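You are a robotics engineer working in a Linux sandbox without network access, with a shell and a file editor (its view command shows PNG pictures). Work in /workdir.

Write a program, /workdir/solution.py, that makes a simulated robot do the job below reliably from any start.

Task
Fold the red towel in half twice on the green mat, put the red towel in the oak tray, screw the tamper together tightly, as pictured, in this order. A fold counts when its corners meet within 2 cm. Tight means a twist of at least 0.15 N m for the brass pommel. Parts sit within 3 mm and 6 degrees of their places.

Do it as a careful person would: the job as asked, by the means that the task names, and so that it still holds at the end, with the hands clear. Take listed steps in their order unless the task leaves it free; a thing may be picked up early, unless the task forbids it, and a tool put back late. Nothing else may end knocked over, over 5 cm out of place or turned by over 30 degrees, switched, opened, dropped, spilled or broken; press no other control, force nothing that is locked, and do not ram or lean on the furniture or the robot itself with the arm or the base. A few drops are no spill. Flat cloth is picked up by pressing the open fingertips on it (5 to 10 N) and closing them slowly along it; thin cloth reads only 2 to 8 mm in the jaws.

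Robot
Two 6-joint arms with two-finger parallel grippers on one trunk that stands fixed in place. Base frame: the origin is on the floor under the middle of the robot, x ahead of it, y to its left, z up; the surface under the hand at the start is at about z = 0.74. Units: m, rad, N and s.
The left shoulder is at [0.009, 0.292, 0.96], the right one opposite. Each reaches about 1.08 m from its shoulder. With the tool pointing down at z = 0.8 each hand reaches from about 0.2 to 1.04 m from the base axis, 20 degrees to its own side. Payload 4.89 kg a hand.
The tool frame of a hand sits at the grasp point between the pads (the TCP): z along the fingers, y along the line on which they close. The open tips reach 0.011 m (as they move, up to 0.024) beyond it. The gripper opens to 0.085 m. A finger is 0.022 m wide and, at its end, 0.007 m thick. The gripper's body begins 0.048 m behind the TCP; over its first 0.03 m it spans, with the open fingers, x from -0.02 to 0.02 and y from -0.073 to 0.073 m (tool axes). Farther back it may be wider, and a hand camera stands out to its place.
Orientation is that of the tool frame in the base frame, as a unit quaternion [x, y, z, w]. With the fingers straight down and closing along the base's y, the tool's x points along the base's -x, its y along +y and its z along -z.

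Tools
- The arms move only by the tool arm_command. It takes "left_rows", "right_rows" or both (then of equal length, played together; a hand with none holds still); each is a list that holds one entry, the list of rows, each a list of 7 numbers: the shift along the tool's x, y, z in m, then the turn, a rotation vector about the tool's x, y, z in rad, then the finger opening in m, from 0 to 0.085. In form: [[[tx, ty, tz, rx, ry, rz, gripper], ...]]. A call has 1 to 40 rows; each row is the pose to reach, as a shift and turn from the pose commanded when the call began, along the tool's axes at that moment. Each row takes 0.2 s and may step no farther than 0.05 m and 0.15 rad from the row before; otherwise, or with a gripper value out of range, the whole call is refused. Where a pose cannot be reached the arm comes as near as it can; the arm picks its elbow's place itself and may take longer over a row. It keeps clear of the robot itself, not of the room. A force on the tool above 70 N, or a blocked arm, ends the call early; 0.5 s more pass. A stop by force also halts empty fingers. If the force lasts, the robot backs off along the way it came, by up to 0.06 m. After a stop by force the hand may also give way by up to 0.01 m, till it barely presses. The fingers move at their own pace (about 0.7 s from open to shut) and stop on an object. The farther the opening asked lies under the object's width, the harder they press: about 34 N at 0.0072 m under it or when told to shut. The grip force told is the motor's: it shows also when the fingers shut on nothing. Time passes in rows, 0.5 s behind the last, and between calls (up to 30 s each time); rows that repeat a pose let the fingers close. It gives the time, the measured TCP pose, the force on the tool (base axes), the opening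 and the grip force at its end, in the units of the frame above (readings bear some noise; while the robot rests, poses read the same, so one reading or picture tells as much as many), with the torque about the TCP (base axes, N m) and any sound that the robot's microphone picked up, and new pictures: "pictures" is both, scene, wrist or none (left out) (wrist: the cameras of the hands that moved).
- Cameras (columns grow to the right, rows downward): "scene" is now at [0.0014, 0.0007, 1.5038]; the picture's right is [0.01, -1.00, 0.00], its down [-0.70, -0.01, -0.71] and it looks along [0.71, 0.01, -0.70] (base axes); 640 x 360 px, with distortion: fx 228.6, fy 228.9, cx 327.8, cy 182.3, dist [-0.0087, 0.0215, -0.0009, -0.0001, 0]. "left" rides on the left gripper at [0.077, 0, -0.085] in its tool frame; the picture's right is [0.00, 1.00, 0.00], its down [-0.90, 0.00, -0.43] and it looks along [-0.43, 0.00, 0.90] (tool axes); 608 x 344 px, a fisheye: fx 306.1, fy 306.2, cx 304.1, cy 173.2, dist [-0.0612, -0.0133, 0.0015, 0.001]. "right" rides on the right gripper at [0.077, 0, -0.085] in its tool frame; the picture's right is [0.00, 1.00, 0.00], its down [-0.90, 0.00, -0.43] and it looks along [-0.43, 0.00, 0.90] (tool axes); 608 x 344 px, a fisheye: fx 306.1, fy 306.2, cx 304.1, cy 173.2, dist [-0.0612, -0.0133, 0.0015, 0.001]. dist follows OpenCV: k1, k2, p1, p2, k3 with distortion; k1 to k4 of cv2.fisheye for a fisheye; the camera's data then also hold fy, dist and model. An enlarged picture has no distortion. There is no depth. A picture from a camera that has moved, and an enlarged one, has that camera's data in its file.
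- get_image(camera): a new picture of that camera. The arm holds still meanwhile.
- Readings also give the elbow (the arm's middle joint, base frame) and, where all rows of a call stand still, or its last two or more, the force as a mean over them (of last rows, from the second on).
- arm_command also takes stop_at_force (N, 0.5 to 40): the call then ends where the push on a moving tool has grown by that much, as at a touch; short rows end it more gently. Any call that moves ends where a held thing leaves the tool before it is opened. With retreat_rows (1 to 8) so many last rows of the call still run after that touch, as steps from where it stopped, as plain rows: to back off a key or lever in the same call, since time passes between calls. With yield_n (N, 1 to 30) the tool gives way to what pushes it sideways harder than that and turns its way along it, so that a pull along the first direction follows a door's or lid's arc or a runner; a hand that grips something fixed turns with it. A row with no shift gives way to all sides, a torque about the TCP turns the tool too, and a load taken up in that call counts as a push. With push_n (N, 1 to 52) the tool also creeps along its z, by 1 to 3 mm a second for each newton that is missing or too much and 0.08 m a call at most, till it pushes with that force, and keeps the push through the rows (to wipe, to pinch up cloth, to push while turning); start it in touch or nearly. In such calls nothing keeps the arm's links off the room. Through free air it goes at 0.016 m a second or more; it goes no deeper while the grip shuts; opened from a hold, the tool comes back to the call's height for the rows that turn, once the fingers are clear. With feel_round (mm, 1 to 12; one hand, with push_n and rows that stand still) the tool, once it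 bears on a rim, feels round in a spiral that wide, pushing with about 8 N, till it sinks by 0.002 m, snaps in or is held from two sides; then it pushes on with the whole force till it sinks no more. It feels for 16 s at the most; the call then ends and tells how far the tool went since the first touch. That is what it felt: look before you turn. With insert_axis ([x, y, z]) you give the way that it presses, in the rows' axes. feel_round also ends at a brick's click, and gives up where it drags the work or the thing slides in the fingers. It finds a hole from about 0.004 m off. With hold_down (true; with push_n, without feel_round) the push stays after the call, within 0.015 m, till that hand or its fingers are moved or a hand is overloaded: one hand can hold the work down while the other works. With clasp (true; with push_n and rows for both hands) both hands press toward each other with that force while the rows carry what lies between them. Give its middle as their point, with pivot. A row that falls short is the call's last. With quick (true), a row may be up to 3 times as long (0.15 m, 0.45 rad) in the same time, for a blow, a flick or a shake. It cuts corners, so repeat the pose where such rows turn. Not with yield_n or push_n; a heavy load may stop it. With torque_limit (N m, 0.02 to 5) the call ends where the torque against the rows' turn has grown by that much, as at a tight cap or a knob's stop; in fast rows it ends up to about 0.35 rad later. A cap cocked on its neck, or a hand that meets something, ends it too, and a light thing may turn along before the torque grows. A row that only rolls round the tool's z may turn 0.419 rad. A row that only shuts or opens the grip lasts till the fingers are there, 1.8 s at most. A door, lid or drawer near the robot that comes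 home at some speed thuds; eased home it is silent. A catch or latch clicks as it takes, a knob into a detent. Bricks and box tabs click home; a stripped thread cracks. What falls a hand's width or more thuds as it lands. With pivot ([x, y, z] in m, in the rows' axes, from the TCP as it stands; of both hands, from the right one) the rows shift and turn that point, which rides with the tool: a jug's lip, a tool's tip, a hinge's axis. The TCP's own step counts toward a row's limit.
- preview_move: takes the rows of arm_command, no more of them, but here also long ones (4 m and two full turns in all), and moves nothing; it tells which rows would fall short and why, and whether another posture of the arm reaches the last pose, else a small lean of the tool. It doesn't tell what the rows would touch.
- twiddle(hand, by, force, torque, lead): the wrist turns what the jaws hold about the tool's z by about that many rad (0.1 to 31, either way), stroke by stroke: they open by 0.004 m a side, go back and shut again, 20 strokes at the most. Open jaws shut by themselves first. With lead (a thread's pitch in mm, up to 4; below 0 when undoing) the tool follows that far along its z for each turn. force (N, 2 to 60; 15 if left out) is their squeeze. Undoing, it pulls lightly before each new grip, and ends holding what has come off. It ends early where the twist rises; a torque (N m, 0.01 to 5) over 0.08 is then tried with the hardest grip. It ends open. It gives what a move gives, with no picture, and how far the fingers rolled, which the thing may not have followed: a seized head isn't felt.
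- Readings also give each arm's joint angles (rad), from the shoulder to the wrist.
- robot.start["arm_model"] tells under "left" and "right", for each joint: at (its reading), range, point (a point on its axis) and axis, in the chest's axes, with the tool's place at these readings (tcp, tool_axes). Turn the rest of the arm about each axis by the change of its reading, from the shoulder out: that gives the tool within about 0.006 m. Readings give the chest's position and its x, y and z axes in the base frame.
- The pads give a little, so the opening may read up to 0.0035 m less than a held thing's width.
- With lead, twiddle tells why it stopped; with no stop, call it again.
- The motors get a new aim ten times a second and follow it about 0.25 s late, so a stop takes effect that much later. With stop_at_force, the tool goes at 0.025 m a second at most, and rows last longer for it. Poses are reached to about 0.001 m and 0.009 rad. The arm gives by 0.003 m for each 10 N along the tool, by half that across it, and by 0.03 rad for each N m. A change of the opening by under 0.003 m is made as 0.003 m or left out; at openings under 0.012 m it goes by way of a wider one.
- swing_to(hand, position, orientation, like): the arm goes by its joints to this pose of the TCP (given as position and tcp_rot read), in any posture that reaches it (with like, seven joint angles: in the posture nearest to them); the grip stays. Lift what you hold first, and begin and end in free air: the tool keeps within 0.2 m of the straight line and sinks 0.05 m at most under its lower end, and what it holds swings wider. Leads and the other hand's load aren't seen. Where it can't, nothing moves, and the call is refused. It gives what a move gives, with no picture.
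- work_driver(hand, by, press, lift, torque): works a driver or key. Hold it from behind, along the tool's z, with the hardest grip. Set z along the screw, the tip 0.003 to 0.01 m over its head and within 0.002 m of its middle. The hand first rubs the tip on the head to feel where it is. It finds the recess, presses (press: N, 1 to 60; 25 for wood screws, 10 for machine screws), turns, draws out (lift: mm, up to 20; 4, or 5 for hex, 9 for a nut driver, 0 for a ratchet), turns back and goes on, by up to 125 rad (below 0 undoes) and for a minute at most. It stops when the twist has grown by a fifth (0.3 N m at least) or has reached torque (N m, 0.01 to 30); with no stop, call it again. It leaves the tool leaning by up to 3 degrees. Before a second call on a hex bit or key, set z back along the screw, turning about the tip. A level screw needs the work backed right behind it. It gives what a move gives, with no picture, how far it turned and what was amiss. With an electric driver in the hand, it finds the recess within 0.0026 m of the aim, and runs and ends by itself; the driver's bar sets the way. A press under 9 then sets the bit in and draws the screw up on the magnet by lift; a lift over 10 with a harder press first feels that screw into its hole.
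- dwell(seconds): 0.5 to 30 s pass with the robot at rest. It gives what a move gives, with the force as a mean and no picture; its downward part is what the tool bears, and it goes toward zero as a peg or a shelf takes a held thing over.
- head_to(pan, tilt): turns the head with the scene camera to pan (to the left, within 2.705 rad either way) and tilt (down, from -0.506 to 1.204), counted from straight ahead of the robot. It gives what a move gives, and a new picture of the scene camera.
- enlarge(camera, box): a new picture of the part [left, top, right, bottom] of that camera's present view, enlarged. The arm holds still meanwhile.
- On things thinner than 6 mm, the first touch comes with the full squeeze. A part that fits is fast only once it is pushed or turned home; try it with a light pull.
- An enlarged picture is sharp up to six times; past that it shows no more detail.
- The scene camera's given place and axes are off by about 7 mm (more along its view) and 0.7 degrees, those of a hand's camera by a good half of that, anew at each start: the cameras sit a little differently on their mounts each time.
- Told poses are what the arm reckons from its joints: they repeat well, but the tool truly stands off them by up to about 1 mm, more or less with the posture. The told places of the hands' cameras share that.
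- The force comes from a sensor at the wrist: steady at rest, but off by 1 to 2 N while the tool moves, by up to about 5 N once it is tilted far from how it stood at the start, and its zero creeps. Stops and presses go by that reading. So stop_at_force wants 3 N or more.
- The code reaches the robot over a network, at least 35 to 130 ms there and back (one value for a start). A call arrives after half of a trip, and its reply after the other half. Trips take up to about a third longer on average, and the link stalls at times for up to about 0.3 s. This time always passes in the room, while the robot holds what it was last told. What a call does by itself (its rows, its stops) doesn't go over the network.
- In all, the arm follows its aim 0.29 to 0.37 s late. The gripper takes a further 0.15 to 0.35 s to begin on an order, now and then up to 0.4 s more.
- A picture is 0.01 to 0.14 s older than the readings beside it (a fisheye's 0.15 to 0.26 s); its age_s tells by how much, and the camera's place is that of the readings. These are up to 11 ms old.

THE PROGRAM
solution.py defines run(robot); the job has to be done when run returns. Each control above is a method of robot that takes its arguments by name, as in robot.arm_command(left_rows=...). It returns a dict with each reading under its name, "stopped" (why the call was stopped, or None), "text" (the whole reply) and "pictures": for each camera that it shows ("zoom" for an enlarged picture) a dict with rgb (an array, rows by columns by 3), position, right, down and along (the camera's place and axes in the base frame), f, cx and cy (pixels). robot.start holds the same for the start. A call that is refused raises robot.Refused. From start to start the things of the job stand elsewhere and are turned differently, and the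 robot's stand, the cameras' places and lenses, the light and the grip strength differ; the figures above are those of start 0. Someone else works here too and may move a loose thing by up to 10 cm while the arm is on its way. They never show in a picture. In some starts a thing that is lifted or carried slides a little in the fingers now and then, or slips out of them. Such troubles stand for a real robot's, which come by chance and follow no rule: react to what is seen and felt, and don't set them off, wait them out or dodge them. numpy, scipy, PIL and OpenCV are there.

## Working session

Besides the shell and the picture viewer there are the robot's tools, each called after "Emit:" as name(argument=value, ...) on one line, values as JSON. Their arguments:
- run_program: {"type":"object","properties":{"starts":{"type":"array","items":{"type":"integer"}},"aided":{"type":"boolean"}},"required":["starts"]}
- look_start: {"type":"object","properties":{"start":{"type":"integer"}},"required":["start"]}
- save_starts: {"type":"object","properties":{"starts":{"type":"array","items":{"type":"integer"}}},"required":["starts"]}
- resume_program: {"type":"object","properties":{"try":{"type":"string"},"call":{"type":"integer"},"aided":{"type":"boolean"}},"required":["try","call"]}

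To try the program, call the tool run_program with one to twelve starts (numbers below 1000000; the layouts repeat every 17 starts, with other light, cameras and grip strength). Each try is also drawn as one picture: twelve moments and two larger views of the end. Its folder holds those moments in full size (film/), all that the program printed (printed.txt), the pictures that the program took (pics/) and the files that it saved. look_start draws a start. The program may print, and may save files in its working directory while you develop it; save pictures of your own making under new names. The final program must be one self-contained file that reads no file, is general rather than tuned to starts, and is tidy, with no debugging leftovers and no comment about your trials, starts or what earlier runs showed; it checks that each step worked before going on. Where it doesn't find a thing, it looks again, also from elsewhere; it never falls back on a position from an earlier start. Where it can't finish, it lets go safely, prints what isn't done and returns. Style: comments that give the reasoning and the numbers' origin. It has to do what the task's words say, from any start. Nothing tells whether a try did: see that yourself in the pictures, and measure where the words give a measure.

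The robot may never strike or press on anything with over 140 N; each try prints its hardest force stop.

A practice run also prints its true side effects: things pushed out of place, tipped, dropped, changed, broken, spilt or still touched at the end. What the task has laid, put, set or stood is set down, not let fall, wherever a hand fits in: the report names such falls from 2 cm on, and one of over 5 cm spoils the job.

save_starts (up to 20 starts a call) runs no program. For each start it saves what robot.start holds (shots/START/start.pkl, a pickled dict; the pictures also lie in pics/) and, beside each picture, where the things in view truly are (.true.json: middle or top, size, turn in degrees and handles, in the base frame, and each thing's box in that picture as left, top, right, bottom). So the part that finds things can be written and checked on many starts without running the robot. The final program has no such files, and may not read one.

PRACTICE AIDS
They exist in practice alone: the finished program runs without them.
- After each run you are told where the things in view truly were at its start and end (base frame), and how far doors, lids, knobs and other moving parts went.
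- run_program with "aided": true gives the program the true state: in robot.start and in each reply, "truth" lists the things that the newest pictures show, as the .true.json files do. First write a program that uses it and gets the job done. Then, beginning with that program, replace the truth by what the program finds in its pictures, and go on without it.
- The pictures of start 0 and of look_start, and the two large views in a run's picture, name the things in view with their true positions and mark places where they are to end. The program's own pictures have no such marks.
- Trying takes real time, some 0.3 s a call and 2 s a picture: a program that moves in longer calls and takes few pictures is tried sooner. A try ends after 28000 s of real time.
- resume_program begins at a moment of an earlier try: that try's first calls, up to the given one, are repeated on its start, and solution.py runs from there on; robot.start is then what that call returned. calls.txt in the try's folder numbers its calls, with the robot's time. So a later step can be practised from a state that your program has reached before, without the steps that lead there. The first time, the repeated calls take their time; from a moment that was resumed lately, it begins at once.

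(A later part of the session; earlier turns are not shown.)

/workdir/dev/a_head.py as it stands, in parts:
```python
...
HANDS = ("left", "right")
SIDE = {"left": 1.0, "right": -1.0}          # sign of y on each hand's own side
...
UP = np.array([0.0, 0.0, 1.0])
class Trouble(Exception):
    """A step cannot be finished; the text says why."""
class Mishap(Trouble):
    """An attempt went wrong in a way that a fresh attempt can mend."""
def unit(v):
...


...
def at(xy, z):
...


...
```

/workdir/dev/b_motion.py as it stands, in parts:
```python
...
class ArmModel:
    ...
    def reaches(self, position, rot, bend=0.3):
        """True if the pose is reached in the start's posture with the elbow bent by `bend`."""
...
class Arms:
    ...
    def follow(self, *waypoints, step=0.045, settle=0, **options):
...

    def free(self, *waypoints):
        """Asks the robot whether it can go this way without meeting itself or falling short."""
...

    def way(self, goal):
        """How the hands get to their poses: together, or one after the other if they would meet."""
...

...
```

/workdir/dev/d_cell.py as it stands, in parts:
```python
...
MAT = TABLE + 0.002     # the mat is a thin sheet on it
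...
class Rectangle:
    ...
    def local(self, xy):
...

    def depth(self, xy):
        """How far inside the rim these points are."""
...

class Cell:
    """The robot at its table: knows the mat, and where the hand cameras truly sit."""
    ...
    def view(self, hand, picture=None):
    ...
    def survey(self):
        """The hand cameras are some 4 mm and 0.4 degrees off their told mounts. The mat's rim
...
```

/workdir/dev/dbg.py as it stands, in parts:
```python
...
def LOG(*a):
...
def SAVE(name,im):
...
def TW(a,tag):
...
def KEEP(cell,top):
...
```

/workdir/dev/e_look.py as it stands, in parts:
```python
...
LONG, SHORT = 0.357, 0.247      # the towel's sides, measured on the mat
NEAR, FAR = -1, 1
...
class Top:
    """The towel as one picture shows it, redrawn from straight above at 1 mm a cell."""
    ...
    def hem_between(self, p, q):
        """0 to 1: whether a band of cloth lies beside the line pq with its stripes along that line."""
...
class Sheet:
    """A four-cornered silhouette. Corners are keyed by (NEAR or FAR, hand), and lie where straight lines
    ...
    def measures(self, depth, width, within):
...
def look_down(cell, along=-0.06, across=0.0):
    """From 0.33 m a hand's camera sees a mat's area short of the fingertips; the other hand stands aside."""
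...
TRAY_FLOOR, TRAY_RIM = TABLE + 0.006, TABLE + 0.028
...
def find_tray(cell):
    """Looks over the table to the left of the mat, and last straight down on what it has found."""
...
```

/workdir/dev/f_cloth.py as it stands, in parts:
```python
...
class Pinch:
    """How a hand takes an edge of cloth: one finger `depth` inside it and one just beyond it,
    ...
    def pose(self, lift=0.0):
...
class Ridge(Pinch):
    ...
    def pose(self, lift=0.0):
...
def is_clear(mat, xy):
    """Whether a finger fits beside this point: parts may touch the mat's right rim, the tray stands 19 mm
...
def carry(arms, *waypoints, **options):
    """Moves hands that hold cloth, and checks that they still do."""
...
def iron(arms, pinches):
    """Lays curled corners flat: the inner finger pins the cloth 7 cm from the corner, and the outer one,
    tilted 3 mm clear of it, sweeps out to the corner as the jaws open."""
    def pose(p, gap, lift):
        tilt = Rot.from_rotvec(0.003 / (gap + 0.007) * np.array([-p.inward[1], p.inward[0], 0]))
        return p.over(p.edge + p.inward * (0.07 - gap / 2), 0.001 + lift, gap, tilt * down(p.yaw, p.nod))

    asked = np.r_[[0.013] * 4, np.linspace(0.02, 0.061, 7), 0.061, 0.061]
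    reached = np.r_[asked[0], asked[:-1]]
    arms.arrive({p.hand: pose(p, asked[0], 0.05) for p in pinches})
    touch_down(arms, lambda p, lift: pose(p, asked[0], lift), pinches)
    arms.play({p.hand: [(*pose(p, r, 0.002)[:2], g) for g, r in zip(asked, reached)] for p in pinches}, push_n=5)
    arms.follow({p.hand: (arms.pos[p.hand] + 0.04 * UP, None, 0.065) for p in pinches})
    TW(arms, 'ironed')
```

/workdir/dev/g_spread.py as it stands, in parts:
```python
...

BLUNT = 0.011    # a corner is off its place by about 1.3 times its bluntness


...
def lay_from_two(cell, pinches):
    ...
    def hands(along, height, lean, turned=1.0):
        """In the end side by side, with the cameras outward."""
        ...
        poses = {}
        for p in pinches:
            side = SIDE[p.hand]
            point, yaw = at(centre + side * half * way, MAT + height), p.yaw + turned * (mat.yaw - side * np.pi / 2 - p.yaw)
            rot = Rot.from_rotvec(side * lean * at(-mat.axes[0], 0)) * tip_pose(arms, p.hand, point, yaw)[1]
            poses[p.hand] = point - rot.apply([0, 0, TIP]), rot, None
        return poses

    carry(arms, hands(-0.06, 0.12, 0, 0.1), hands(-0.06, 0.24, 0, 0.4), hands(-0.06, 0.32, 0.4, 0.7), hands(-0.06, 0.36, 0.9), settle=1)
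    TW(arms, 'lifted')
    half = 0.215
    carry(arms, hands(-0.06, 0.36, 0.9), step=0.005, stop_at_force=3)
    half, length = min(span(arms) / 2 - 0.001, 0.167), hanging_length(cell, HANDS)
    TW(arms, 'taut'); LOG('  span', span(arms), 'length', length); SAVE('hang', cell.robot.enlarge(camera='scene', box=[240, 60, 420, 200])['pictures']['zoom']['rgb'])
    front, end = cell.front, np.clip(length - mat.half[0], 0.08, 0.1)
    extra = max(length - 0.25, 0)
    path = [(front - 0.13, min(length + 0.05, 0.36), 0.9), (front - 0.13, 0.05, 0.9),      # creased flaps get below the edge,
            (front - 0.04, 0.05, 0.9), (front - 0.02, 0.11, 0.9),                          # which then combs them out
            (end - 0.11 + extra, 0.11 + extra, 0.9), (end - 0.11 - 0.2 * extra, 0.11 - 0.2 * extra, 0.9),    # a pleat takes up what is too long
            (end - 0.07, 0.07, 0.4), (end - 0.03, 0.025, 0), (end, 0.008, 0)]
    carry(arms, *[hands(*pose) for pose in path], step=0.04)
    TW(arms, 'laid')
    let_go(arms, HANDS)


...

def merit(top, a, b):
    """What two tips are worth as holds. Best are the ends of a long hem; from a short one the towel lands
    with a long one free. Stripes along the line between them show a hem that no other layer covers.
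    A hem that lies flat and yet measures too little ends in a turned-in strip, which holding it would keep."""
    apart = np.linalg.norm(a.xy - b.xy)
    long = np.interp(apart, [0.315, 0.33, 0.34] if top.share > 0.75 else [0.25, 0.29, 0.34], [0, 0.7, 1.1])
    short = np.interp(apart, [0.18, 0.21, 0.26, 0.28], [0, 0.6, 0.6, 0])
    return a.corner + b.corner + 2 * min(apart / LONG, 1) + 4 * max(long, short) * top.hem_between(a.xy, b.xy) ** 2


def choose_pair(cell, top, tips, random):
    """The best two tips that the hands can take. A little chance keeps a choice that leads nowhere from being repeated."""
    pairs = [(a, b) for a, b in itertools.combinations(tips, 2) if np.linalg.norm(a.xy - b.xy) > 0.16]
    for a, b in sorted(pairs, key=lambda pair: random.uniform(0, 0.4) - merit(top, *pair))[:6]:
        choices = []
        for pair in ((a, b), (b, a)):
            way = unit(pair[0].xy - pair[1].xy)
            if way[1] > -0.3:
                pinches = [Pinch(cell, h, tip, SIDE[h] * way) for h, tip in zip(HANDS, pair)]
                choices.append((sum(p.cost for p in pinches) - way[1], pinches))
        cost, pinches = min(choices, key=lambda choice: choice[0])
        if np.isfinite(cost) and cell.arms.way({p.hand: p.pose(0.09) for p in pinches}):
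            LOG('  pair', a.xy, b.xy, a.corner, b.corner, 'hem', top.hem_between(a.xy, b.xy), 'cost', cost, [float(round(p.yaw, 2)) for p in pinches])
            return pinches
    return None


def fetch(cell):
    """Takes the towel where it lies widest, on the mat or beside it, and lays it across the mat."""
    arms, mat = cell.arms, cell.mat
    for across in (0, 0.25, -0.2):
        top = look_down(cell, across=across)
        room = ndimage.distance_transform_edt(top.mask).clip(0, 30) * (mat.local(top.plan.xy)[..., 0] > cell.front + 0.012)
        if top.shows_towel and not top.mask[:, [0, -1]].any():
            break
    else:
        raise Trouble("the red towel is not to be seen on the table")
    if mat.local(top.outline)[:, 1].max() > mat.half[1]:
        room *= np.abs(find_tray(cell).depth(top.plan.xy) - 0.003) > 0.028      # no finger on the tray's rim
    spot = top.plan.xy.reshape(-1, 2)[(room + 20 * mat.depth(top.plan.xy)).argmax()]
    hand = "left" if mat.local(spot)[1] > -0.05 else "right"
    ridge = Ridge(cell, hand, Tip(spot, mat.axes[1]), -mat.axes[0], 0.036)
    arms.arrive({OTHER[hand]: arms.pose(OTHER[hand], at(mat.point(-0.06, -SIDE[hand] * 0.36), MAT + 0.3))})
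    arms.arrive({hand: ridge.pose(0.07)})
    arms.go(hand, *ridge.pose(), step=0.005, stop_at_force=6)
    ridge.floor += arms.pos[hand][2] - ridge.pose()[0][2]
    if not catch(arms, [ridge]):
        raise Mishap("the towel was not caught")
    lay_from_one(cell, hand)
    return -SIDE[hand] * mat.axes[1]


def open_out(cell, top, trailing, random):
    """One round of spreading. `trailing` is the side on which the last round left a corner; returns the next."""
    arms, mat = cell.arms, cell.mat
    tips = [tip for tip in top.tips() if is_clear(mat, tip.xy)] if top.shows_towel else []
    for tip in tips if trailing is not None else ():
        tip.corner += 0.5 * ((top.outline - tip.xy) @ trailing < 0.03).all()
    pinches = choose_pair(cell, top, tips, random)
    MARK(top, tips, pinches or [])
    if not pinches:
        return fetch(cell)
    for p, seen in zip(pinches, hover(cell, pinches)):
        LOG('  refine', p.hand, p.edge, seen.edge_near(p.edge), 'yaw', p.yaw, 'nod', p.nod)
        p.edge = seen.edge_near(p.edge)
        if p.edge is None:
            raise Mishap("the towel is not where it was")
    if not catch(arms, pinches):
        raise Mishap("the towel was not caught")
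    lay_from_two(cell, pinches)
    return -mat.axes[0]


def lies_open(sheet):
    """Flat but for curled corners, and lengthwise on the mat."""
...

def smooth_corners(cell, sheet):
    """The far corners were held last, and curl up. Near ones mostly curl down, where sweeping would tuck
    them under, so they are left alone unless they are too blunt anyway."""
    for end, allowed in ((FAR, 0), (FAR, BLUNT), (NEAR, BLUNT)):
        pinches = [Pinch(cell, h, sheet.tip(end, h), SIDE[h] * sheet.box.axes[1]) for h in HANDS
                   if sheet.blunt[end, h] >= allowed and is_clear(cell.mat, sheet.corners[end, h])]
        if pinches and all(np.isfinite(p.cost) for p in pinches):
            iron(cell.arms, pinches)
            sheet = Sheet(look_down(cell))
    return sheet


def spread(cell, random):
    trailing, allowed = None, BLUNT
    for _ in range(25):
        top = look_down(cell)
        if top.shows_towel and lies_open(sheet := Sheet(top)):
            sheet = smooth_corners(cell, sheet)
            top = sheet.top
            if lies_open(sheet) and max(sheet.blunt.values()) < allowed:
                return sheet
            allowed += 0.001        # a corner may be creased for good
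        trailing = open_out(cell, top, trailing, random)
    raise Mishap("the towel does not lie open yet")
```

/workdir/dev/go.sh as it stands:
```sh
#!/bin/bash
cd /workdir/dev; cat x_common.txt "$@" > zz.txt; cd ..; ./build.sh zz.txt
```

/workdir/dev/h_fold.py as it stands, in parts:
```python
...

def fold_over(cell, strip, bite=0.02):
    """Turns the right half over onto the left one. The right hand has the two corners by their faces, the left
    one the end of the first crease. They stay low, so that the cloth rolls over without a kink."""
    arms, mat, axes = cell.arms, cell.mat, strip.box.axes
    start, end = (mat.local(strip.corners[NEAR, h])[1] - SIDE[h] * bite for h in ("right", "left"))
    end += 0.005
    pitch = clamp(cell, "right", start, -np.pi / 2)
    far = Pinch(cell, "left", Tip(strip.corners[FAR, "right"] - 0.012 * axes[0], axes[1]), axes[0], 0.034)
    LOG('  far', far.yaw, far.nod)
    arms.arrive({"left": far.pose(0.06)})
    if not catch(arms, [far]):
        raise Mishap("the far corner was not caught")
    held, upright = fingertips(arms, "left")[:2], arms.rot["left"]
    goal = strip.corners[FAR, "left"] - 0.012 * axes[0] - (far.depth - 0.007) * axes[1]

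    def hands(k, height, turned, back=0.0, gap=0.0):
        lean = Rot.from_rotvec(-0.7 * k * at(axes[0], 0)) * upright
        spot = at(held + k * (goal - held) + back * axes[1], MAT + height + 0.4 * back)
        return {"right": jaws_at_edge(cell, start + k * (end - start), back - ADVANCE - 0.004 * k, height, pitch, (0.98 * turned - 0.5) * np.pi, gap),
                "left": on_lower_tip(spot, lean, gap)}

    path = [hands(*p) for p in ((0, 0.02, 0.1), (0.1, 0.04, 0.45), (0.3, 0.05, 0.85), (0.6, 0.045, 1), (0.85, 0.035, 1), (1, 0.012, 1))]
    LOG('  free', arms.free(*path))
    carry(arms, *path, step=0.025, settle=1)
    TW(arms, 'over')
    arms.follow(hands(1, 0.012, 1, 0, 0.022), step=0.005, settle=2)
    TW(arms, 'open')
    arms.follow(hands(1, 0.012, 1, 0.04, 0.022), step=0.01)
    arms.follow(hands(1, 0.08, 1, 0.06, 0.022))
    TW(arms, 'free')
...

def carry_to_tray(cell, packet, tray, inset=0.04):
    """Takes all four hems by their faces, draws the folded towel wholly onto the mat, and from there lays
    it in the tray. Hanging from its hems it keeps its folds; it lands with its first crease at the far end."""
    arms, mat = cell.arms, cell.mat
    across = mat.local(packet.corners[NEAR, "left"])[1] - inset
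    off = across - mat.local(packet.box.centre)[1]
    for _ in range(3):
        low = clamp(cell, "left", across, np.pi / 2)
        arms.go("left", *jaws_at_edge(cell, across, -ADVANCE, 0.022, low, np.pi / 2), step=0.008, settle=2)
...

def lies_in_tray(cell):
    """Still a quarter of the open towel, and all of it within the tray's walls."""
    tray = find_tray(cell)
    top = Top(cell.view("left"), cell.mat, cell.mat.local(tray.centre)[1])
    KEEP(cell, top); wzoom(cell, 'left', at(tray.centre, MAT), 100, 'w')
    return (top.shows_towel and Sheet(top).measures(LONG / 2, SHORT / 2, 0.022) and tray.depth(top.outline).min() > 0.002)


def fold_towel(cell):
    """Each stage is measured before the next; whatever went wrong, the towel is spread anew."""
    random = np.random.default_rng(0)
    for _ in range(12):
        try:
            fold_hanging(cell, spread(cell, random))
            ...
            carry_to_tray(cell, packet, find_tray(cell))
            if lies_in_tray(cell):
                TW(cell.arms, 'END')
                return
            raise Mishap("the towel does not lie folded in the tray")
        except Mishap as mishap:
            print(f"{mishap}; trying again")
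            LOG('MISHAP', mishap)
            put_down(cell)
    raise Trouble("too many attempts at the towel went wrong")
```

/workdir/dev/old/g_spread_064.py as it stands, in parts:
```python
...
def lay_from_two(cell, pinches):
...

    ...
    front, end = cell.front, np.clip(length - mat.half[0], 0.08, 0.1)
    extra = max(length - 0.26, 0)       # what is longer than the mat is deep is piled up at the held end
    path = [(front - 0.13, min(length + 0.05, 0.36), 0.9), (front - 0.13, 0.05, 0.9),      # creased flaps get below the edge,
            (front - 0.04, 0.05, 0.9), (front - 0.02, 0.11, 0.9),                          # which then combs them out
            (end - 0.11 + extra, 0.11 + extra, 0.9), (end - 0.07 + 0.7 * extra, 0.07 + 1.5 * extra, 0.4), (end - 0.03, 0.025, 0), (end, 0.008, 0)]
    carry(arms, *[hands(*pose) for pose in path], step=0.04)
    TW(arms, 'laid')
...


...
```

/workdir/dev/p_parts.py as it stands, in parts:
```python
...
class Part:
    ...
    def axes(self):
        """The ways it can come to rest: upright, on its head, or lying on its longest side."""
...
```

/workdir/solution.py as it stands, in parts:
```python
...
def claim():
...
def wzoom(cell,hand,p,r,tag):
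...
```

```bash
cd /workdir/dev; python3 - <<'EOF'
f=open('f_cloth.py').read()
f=f.replace("""    arms.follow({p.hand: (arms.pos[p.hand] + 0.04 * UP, None, 0.065) for p in pinches})
    TW(arms, 'ironed')""","""    arms.follow(*[{p.hand: (arms.pos[p.hand] + lift, None, 0.065) for p in pinches}       # well up, in case cloth clings
                  for lift in ([0, 0, 0.05], [-0.04, 0, 0.15])])
    TW(arms, 'ironed')""")
open('f_cloth.py','w').write(f)
g=open('g_spread.py').read()
g=g.replace("""    extra = max(length - 0.25, 0)
""","""    extra = max(length - 0.26, 0)       # what is longer than the mat is deep is piled up at the held end
""")
g=g.replace("""            (end - 0.11 + extra, 0.11 + extra, 0.9), (end - 0.11 - 0.2 * extra, 0.11 - 0.2 * extra, 0.9),    # a pleat takes up what is too long
            (end - 0.07, 0.07, 0.4), (end - 0.03, 0.025, 0), (end, 0.008, 0)]
""","""            (end - 0.11 + extra, 0.11 + extra, 0.9), (end - 0.07 + 0.7 * extra, 0.07 + 1.5 * extra, 0.4), (end - 0.03, 0.025, 0), (end, 0.008, 0)]
""")
i=g.index('def merit('); j=g.index('def choose_pair(')
g=g[:i]+'''def merit(top, a, b):
    """What two tips are worth as holds: best are corners at the ends of a long hem. Stripes along the
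    line between them show a hem that no other layer covers; lifting a covered one twists the towel."""
    apart = np.linalg.norm(a.xy - b.xy)
    hem = top.hem_between(a.xy, b.xy) ** 2 * np.interp(apart, [0.24, 0.29, 0.34], [0, 0.7, 1])
    return a.corner + b.corner + 3 * min(apart / LONG, 1) + 4 * hem


'''+g[j:]
i=g.index('def choose_pair('); j=g.index('def fetch(')
g=g[:i]+'''def choose_pair(cell, top, tips, chance):
    """The best two tips that the hands can take side by side; one behind the other, the arms would meet.
    chance() keeps a choice that leads nowhere from being repeated."""
    pairs = [(a, b) for a, b in itertools.permutations(tips, 2) if np.linalg.norm(a.xy - b.xy) > 0.16 and unit(a.xy - b.xy)[1] > 0.5]
    for a, b in sorted(pairs, key=lambda pair: chance() - merit(top, *pair))[:6]:
        pinches = [Pinch(cell, h, tip, SIDE[h] * unit(a.xy - b.xy)) for h, tip in zip(HANDS, (a, b))]
        if all(np.isfinite(p.cost) for p in pinches) and cell.arms.way({p.hand: p.pose(0.09) for p in pinches}):
            LOG('  pair', a.xy, b.xy, a.corner, b.corner, 'hem', top.hem_between(a.xy, b.xy), 'cost', sum(p.cost for p in pinches), [float(round(p.yaw, 2)) for p in pinches])
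            return pinches
    return None


'''+g[j:]
g=g.replace("def open_out(cell, top, trailing, random):","def open_out(cell, top, trailing, chance):").replace("choose_pair(cell, top, tips, random)","choose_pair(cell, top, tips, chance)")
g=g.replace("; SAVE('hang', cell.robot.enlarge(camera='scene', box=[240, 60, 420, 200])['pictures']['zoom']['rgb'])","")
g=g.replace("""    carry(arms, hands(-0.06, 0.12, 0, 0.1), hands(-0.06, 0.24, 0, 0.4), hands(-0.06, 0.32, 0.4, 0.7), hands(-0.06, 0.36, 0.9), settle=1)
""","""    path = [hands(-0.06, *pose) for pose in ((0.12, 0, 0.1), (0.24, 0, 0.4), (0.32, 0.4, 0.7), (0.36, 0.9))]
    arms.free(*path)
    carry(arms, *path, settle=1)
""")
g=g.replace("BLUNT = 0.011    # a corner is off its place by about 1.3 times its bluntness\n","""# How blunt a corner may be. A far one curls up, and shows all its curl. A near one curls down, so the mat
# hides most of it until the towel is lifted.
BLUNT = {FAR: 0.011, NEAR: 0.007}
""")
i=g.index('def smooth_corners(')
g=g[:i]+'''def smooth_corners(cell, sheet):
    """The far corners were held last, and curl up. Near ones mostly curl down, where sweeping would tuck
    them under, so they are left alone unless they are too blunt anyway."""
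    for end, allowed in ((FAR, 0), (FAR, BLUNT[FAR]), (NEAR, BLUNT[NEAR])):
        pinches = [Pinch(cell, h, sheet.tip(end, h), SIDE[h] * sheet.box.axes[1]) for h in HANDS
                   if sheet.blunt[end, h] >= allowed and is_clear(cell.mat, sheet.corners[end, h])]
        if pinches and all(np.isfinite(p.cost) for p in pinches) and lies_open(sheet):
            iron(cell.arms, pinches)
            sheet = Sheet(look_down(cell))
    return sheet


def spread(cell, random):
    trailing, leeway, best, stalled = None, 0.0, 0.0, 0
    for _ in range(25):
        top = look_down(cell)
        if top.shows_towel and lies_open(sheet := Sheet(top)):
            sheet = smooth_corners(cell, sheet)
            top = sheet.top
            if lies_open(sheet) and all(blunt < BLUNT[end] + leeway for (end, _), blunt in sheet.blunt.items()):
                return sheet
            leeway += 0.0005        # a corner may be creased for good
        if cell.arms.reply['clock'] > CAP: raise Trouble('cap')
        stalled = 0 if top.share > min(best + 0.03, 0.85) else stalled + 1
        best = max(best, top.share) if stalled else top.share
        trailing = open_out(cell, top, trailing, lambda: random.uniform(0, min(0.3 + 0.5 * stalled, 2.5)))
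    raise Mishap("the towel does not lie open yet")
'''
open('g_spread.py','w').write(g)
h=open('h_fold.py').read()
h=h.replace("def fold_over(cell, strip, bite=0.02):","def fold_over(cell, strip):").replace("""    arms, mat, axes = cell.arms, cell.mat, strip.box.axes
    start, end""","""    arms, mat, axes, bite = cell.arms, cell.mat, strip.box.axes, VAR['bite']
    start, end""")
h=h.replace("""    def hands(k, height, turned, back=0.0, gap=0.0):
        lean = Rot.from_rotvec(-0.7 * k * at(axes[0], 0)) * upright
""","""    def hands(k, height, turned, back=0.0, gap=0.0):
        lean = Rot.from_rotvec(-0.7 * k * at(axes[0], 0)) * Rot.from_rotvec(k * twist * UP) * upright
""")
h=h.replace("""    path = [hands(*p) for p in ((0, 0.02, 0.1)""","""    for twist in np.arange(0, 0.6, 0.05):       # the left wrist is near the end of its roll
        if arms.model["left"].reaches(*hands(1, 0.08, 1, 0.06)["left"][:2]):
            break
    LOG('  twist', twist)
    path = [hands(*p) for p in ((0, 0.02, 0.1)""")
h=h.replace("def carry_to_tray(cell, packet, tray, inset=0.04):","def carry_to_tray(cell, packet, tray, inset=0.058):")
h=h.replace("""def lies_in_tray(cell):
    \"\"\"Still a quarter of the open towel, and all of it within the tray's walls.\"\"\"
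    tray = find_tray(cell)
    top = Top(cell.view("left"), cell.mat, cell.mat.local(tray.centre)[1])
    KEEP(cell, top); wzoom(cell, 'left', at(tray.centre, MAT), 100, 'w')
    return (top.shows_towel and Sheet(top).measures(LONG / 2, SHORT / 2, 0.022) and tray.depth(top.outline).min() > 0.002)
""","""def check_in_tray(cell):
    \"\"\"Still a quarter of the open towel, and all of it within the tray's walls.\"\"\"
    tray = find_tray(cell)
    top = Top(cell.view("left"), cell.mat, cell.mat.local(tray.centre)[1])
    KEEP(cell, top); wzoom(cell, 'left', at(tray.centre, MAT), 100, 'w')
    packet = Sheet(top)
    if not packet.measures(LONG / 2, SHORT / 2, 0.022) or tray.depth(top.outline).min() < 0.002:
        raise Mishap("the towel does not lie folded in the tray")
    return packet, tray


def smooth_top_corner(cell, packet, tray):
    \"\"\"The jaws may have turned up the top layer's corner. The finger needs 1 cm beside it.\"\"\"
    tip = packet.tip(NEAR, "left")
    tip.xy = tip.xy + tip.inward * max(0.016 - tray.depth(tip.xy), 0) * np.sqrt(2)
    pinch = Pinch(cell, "left", tip, -packet.box.axes[0])
    pinch.floor = TRAY_FLOOR + 0.003
    LOG('  room', tray.depth(tip.xy), pinch.yaw, pinch.nod)
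    if np.isfinite(pinch.cost):
        iron(cell.arms, [pinch])
""")
h=h.replace("""            if lies_in_tray(cell):
                TW(cell.arms, 'END')
                return
            raise Mishap("the towel does not lie folded in the tray")
""","""            smooth_top_corner(cell, *check_in_tray(cell))
            check_in_tray(cell)
            TW(cell.arms, 'END')
            return
""")
h=h.replace("""            print(f"{mishap}; trying again")
            LOG('MISHAP', mishap)
            put_down""","""            print(f"{mishap}; trying again")
            LOG('MISHAP', mishap)
            put_down""")
open('h_fold.py','w').write(h)
c=open('corners.py').read().replace("[:3])","[:4])"); open('corners.py','w').write(c)
EOF
echo "CAP=1e9; VAR={'bite':0.036}" >> dbg.py
cat > exp16.txt <<'EOF'
def run(robot):
    global CAP
    CAP=480; VAR['bite']=(0.038,0.038,0.028)[claim()%3]; LOG('VAR',VAR)
    cell=Cell(robot); TW(cell.arms,'start'); cell.survey()
    try: fold_towel(cell); LOG('DONE')
    except Trouble as t: LOG('TROUBLE',t)
EOF
sed -i 's/            print(f"{mishap}; trying again")/&/' h_fold.py; rm -rf claims/*; ./go.sh exp16.txt; grep -h "  far " ../runs/065*/log.txt | sort | uniq -c
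```

```text
      2   far -3.111 0.0
      1   far -3.114 0.0
      1   far -3.116 0.0
      1   far -3.121 0.0
      1   far -3.123 0.0
      1   far 0.036 0.07
```

```bash
cd /workdir; ls dev; wc -l dev/*.py solution.py; cat dev/exp16.txt; cat dev/x_common.txt; ls dev/claims
```

```text
a_head.py
b_motion.py
base0.py
blunt.py
c_cam.py
claims
corners.py
cover.py
ctest.py
ctest2.py
ctest3.py
d_cell.py
dbg.py
e_look.py
exp1.py
exp10.txt
exp11.txt
exp12.txt
exp13.txt
exp14.txt
exp15.txt
exp16.txt
exp2.py
exp3.txt
exp4.txt
exp5.txt
exp6.txt
exp7.txt
exp7_lib.txt
exp8.txt
exp8_lib.txt
exp9.txt
exp9_lib.txt
exputil.py
f_cloth.py
g_spread.py
go.sh
h_fold.py
kin.py
ktest.py
mont.py
old
outcomes.py
p_parts.py
pinches.py
plib.py
poltest.py
ptest.py
ptest2.py
ptest3.py
ptest4.py
ptest5.py
q_tamper.py
rounds.py
short.py
show.sh
t_lib.txt
tools.py
tops.py
truth.py
vis0.py
x_common.txt
z_run.py
zz.txt
    52 dev/a_head.py
   149 dev/b_motion.py
    48 dev/base0.py
    16 dev/blunt.py
    69 dev/c_cam.py
    22 dev/corners.py
     9 dev/cover.py
    28 dev/ctest.py
    10 dev/ctest2.py
     6 dev/ctest3.py
   151 dev/d_cell.py
    37 dev/dbg.py
   176 dev/e_look.py
    76 dev/exp1.py
    16 dev/exp2.py
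    44 dev/exputil.py
   155 dev/f_cloth.py
   182 dev/g_spread.py
   255 dev/h_fold.py
    43 dev/kin.py
    20 dev/ktest.py
    17 dev/mont.py
    28 dev/outcomes.py
   180 dev/p_parts.py
    17 dev/pinches.py
    14 dev/plib.py
    30 dev/poltest.py
    28 dev/ptest.py
    22 dev/ptest2.py
    19 dev/ptest3.py
    13 dev/ptest4.py
     9 dev/ptest5.py
   407 dev/q_tamper.py
    13 dev/rounds.py
    14 dev/short.py
    25 dev/tools.py
     7 dev/tops.py
    16 dev/truth.py
    18 dev/vis0.py
    29 dev/z_run.py
  1851 solution.py
  4321 total
def run(robot):
    global CAP
    CAP=480; VAR['bite']=(0.038,0.038,0.028)[claim()%3]; LOG('VAR',VAR)
    cell=Cell(robot); TW(cell.arms,'start'); cell.survey()
    try: fold_towel(cell); LOG('DONE')
    except Trouble as t: LOG('TROUBLE',t)
import os
def claim():
    for i in range(1000):
        try:
            os.mkdir(f'/workdir/dev/claims/{i}'); return i
        except FileExistsError: pass
        except Exception as e:
            LOG('claim failed',e); return 0
def resumed(robot,run):
    cell=Cell(robot); cell.mat=Rectangle(run[0],[0.15,0.215],run[1]); cell.front=-0.176
    cell.mount={'left':np.array(run[2])/1000,'right':np.array(run[3])/1000}
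    return cell
R7_3=([0.746,-0.096],-0.002,[-5.555, -2.473, 0.869, 0.195, 1.807, -1.929],[3.814, 2.517, -5.103, -3.939, -2.375, 1.584])
def zoom(cell,p,tag):
    c=View(cell.robot.get_image(camera='scene')['pictures']['scene']).pixels(p)
    SAVE(tag,cell.robot.enlarge(camera='scene',box=[int(c[0]-40),int(c[1]-25),int(c[0]+40),int(c[1]+25)])['pictures']['zoom']['rgb'])
def pat(cell,hand,xy,push=5):
    arms=cell.arms; p,R,_=tip_pose(arms,hand,at(xy,MAT+0.004),0)
    arms.follow({hand:(p+0.04*UP,R,0)},{hand:(p,R,0)},settle=1)
    arms.play({hand:[(p,R,0)]*4},push_n=push); TW(arms,'pat')
    arms.go(hand,p+0.04*UP,settle=3); TW(arms,'patted')
def from_log(robot,run):
    import re
    L=open(f'/workdir/runs/{run}/log.txt').read(); f=lambda key:[float(x) for x in re.findall(r'-?\d+\.?\d*(?:e-?\d+)?',re.search('^'+key+r' (.*?)( true.*)?$',L,re.M).group(1))]
    m,k=f('mat'),f('mount')
    return resumed(robot,(m[:2],m[4],k[:6],k[6:]))
def wzoom(cell,hand,p,r,tag):
    c=cell.view(hand).pixels(p)
    SAVE(tag,cell.robot.enlarge(camera=hand,box=[int(max(0,c[0]-r*1.5)),int(max(0,c[1]-r)),int(min(607,c[0]+r*1.5)),int(min(343,c[1]+r))])['pictures']['zoom']['rgb'])
def side(cell,p,yaw,tag,hand='left',r=70):
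    arms=cell.arms; rot=pitched(yaw,0.75,0); q=at(p-0.11*bearing(yaw),MAT+0.045)
    arms.follow({hand:(q+0.08*UP,rot,0.085)},{hand:(q,rot,0.085)},settle=2); wzoom(cell,hand,at(p,MAT),r,tag); arms.go(hand,q+0.1*UP)
```

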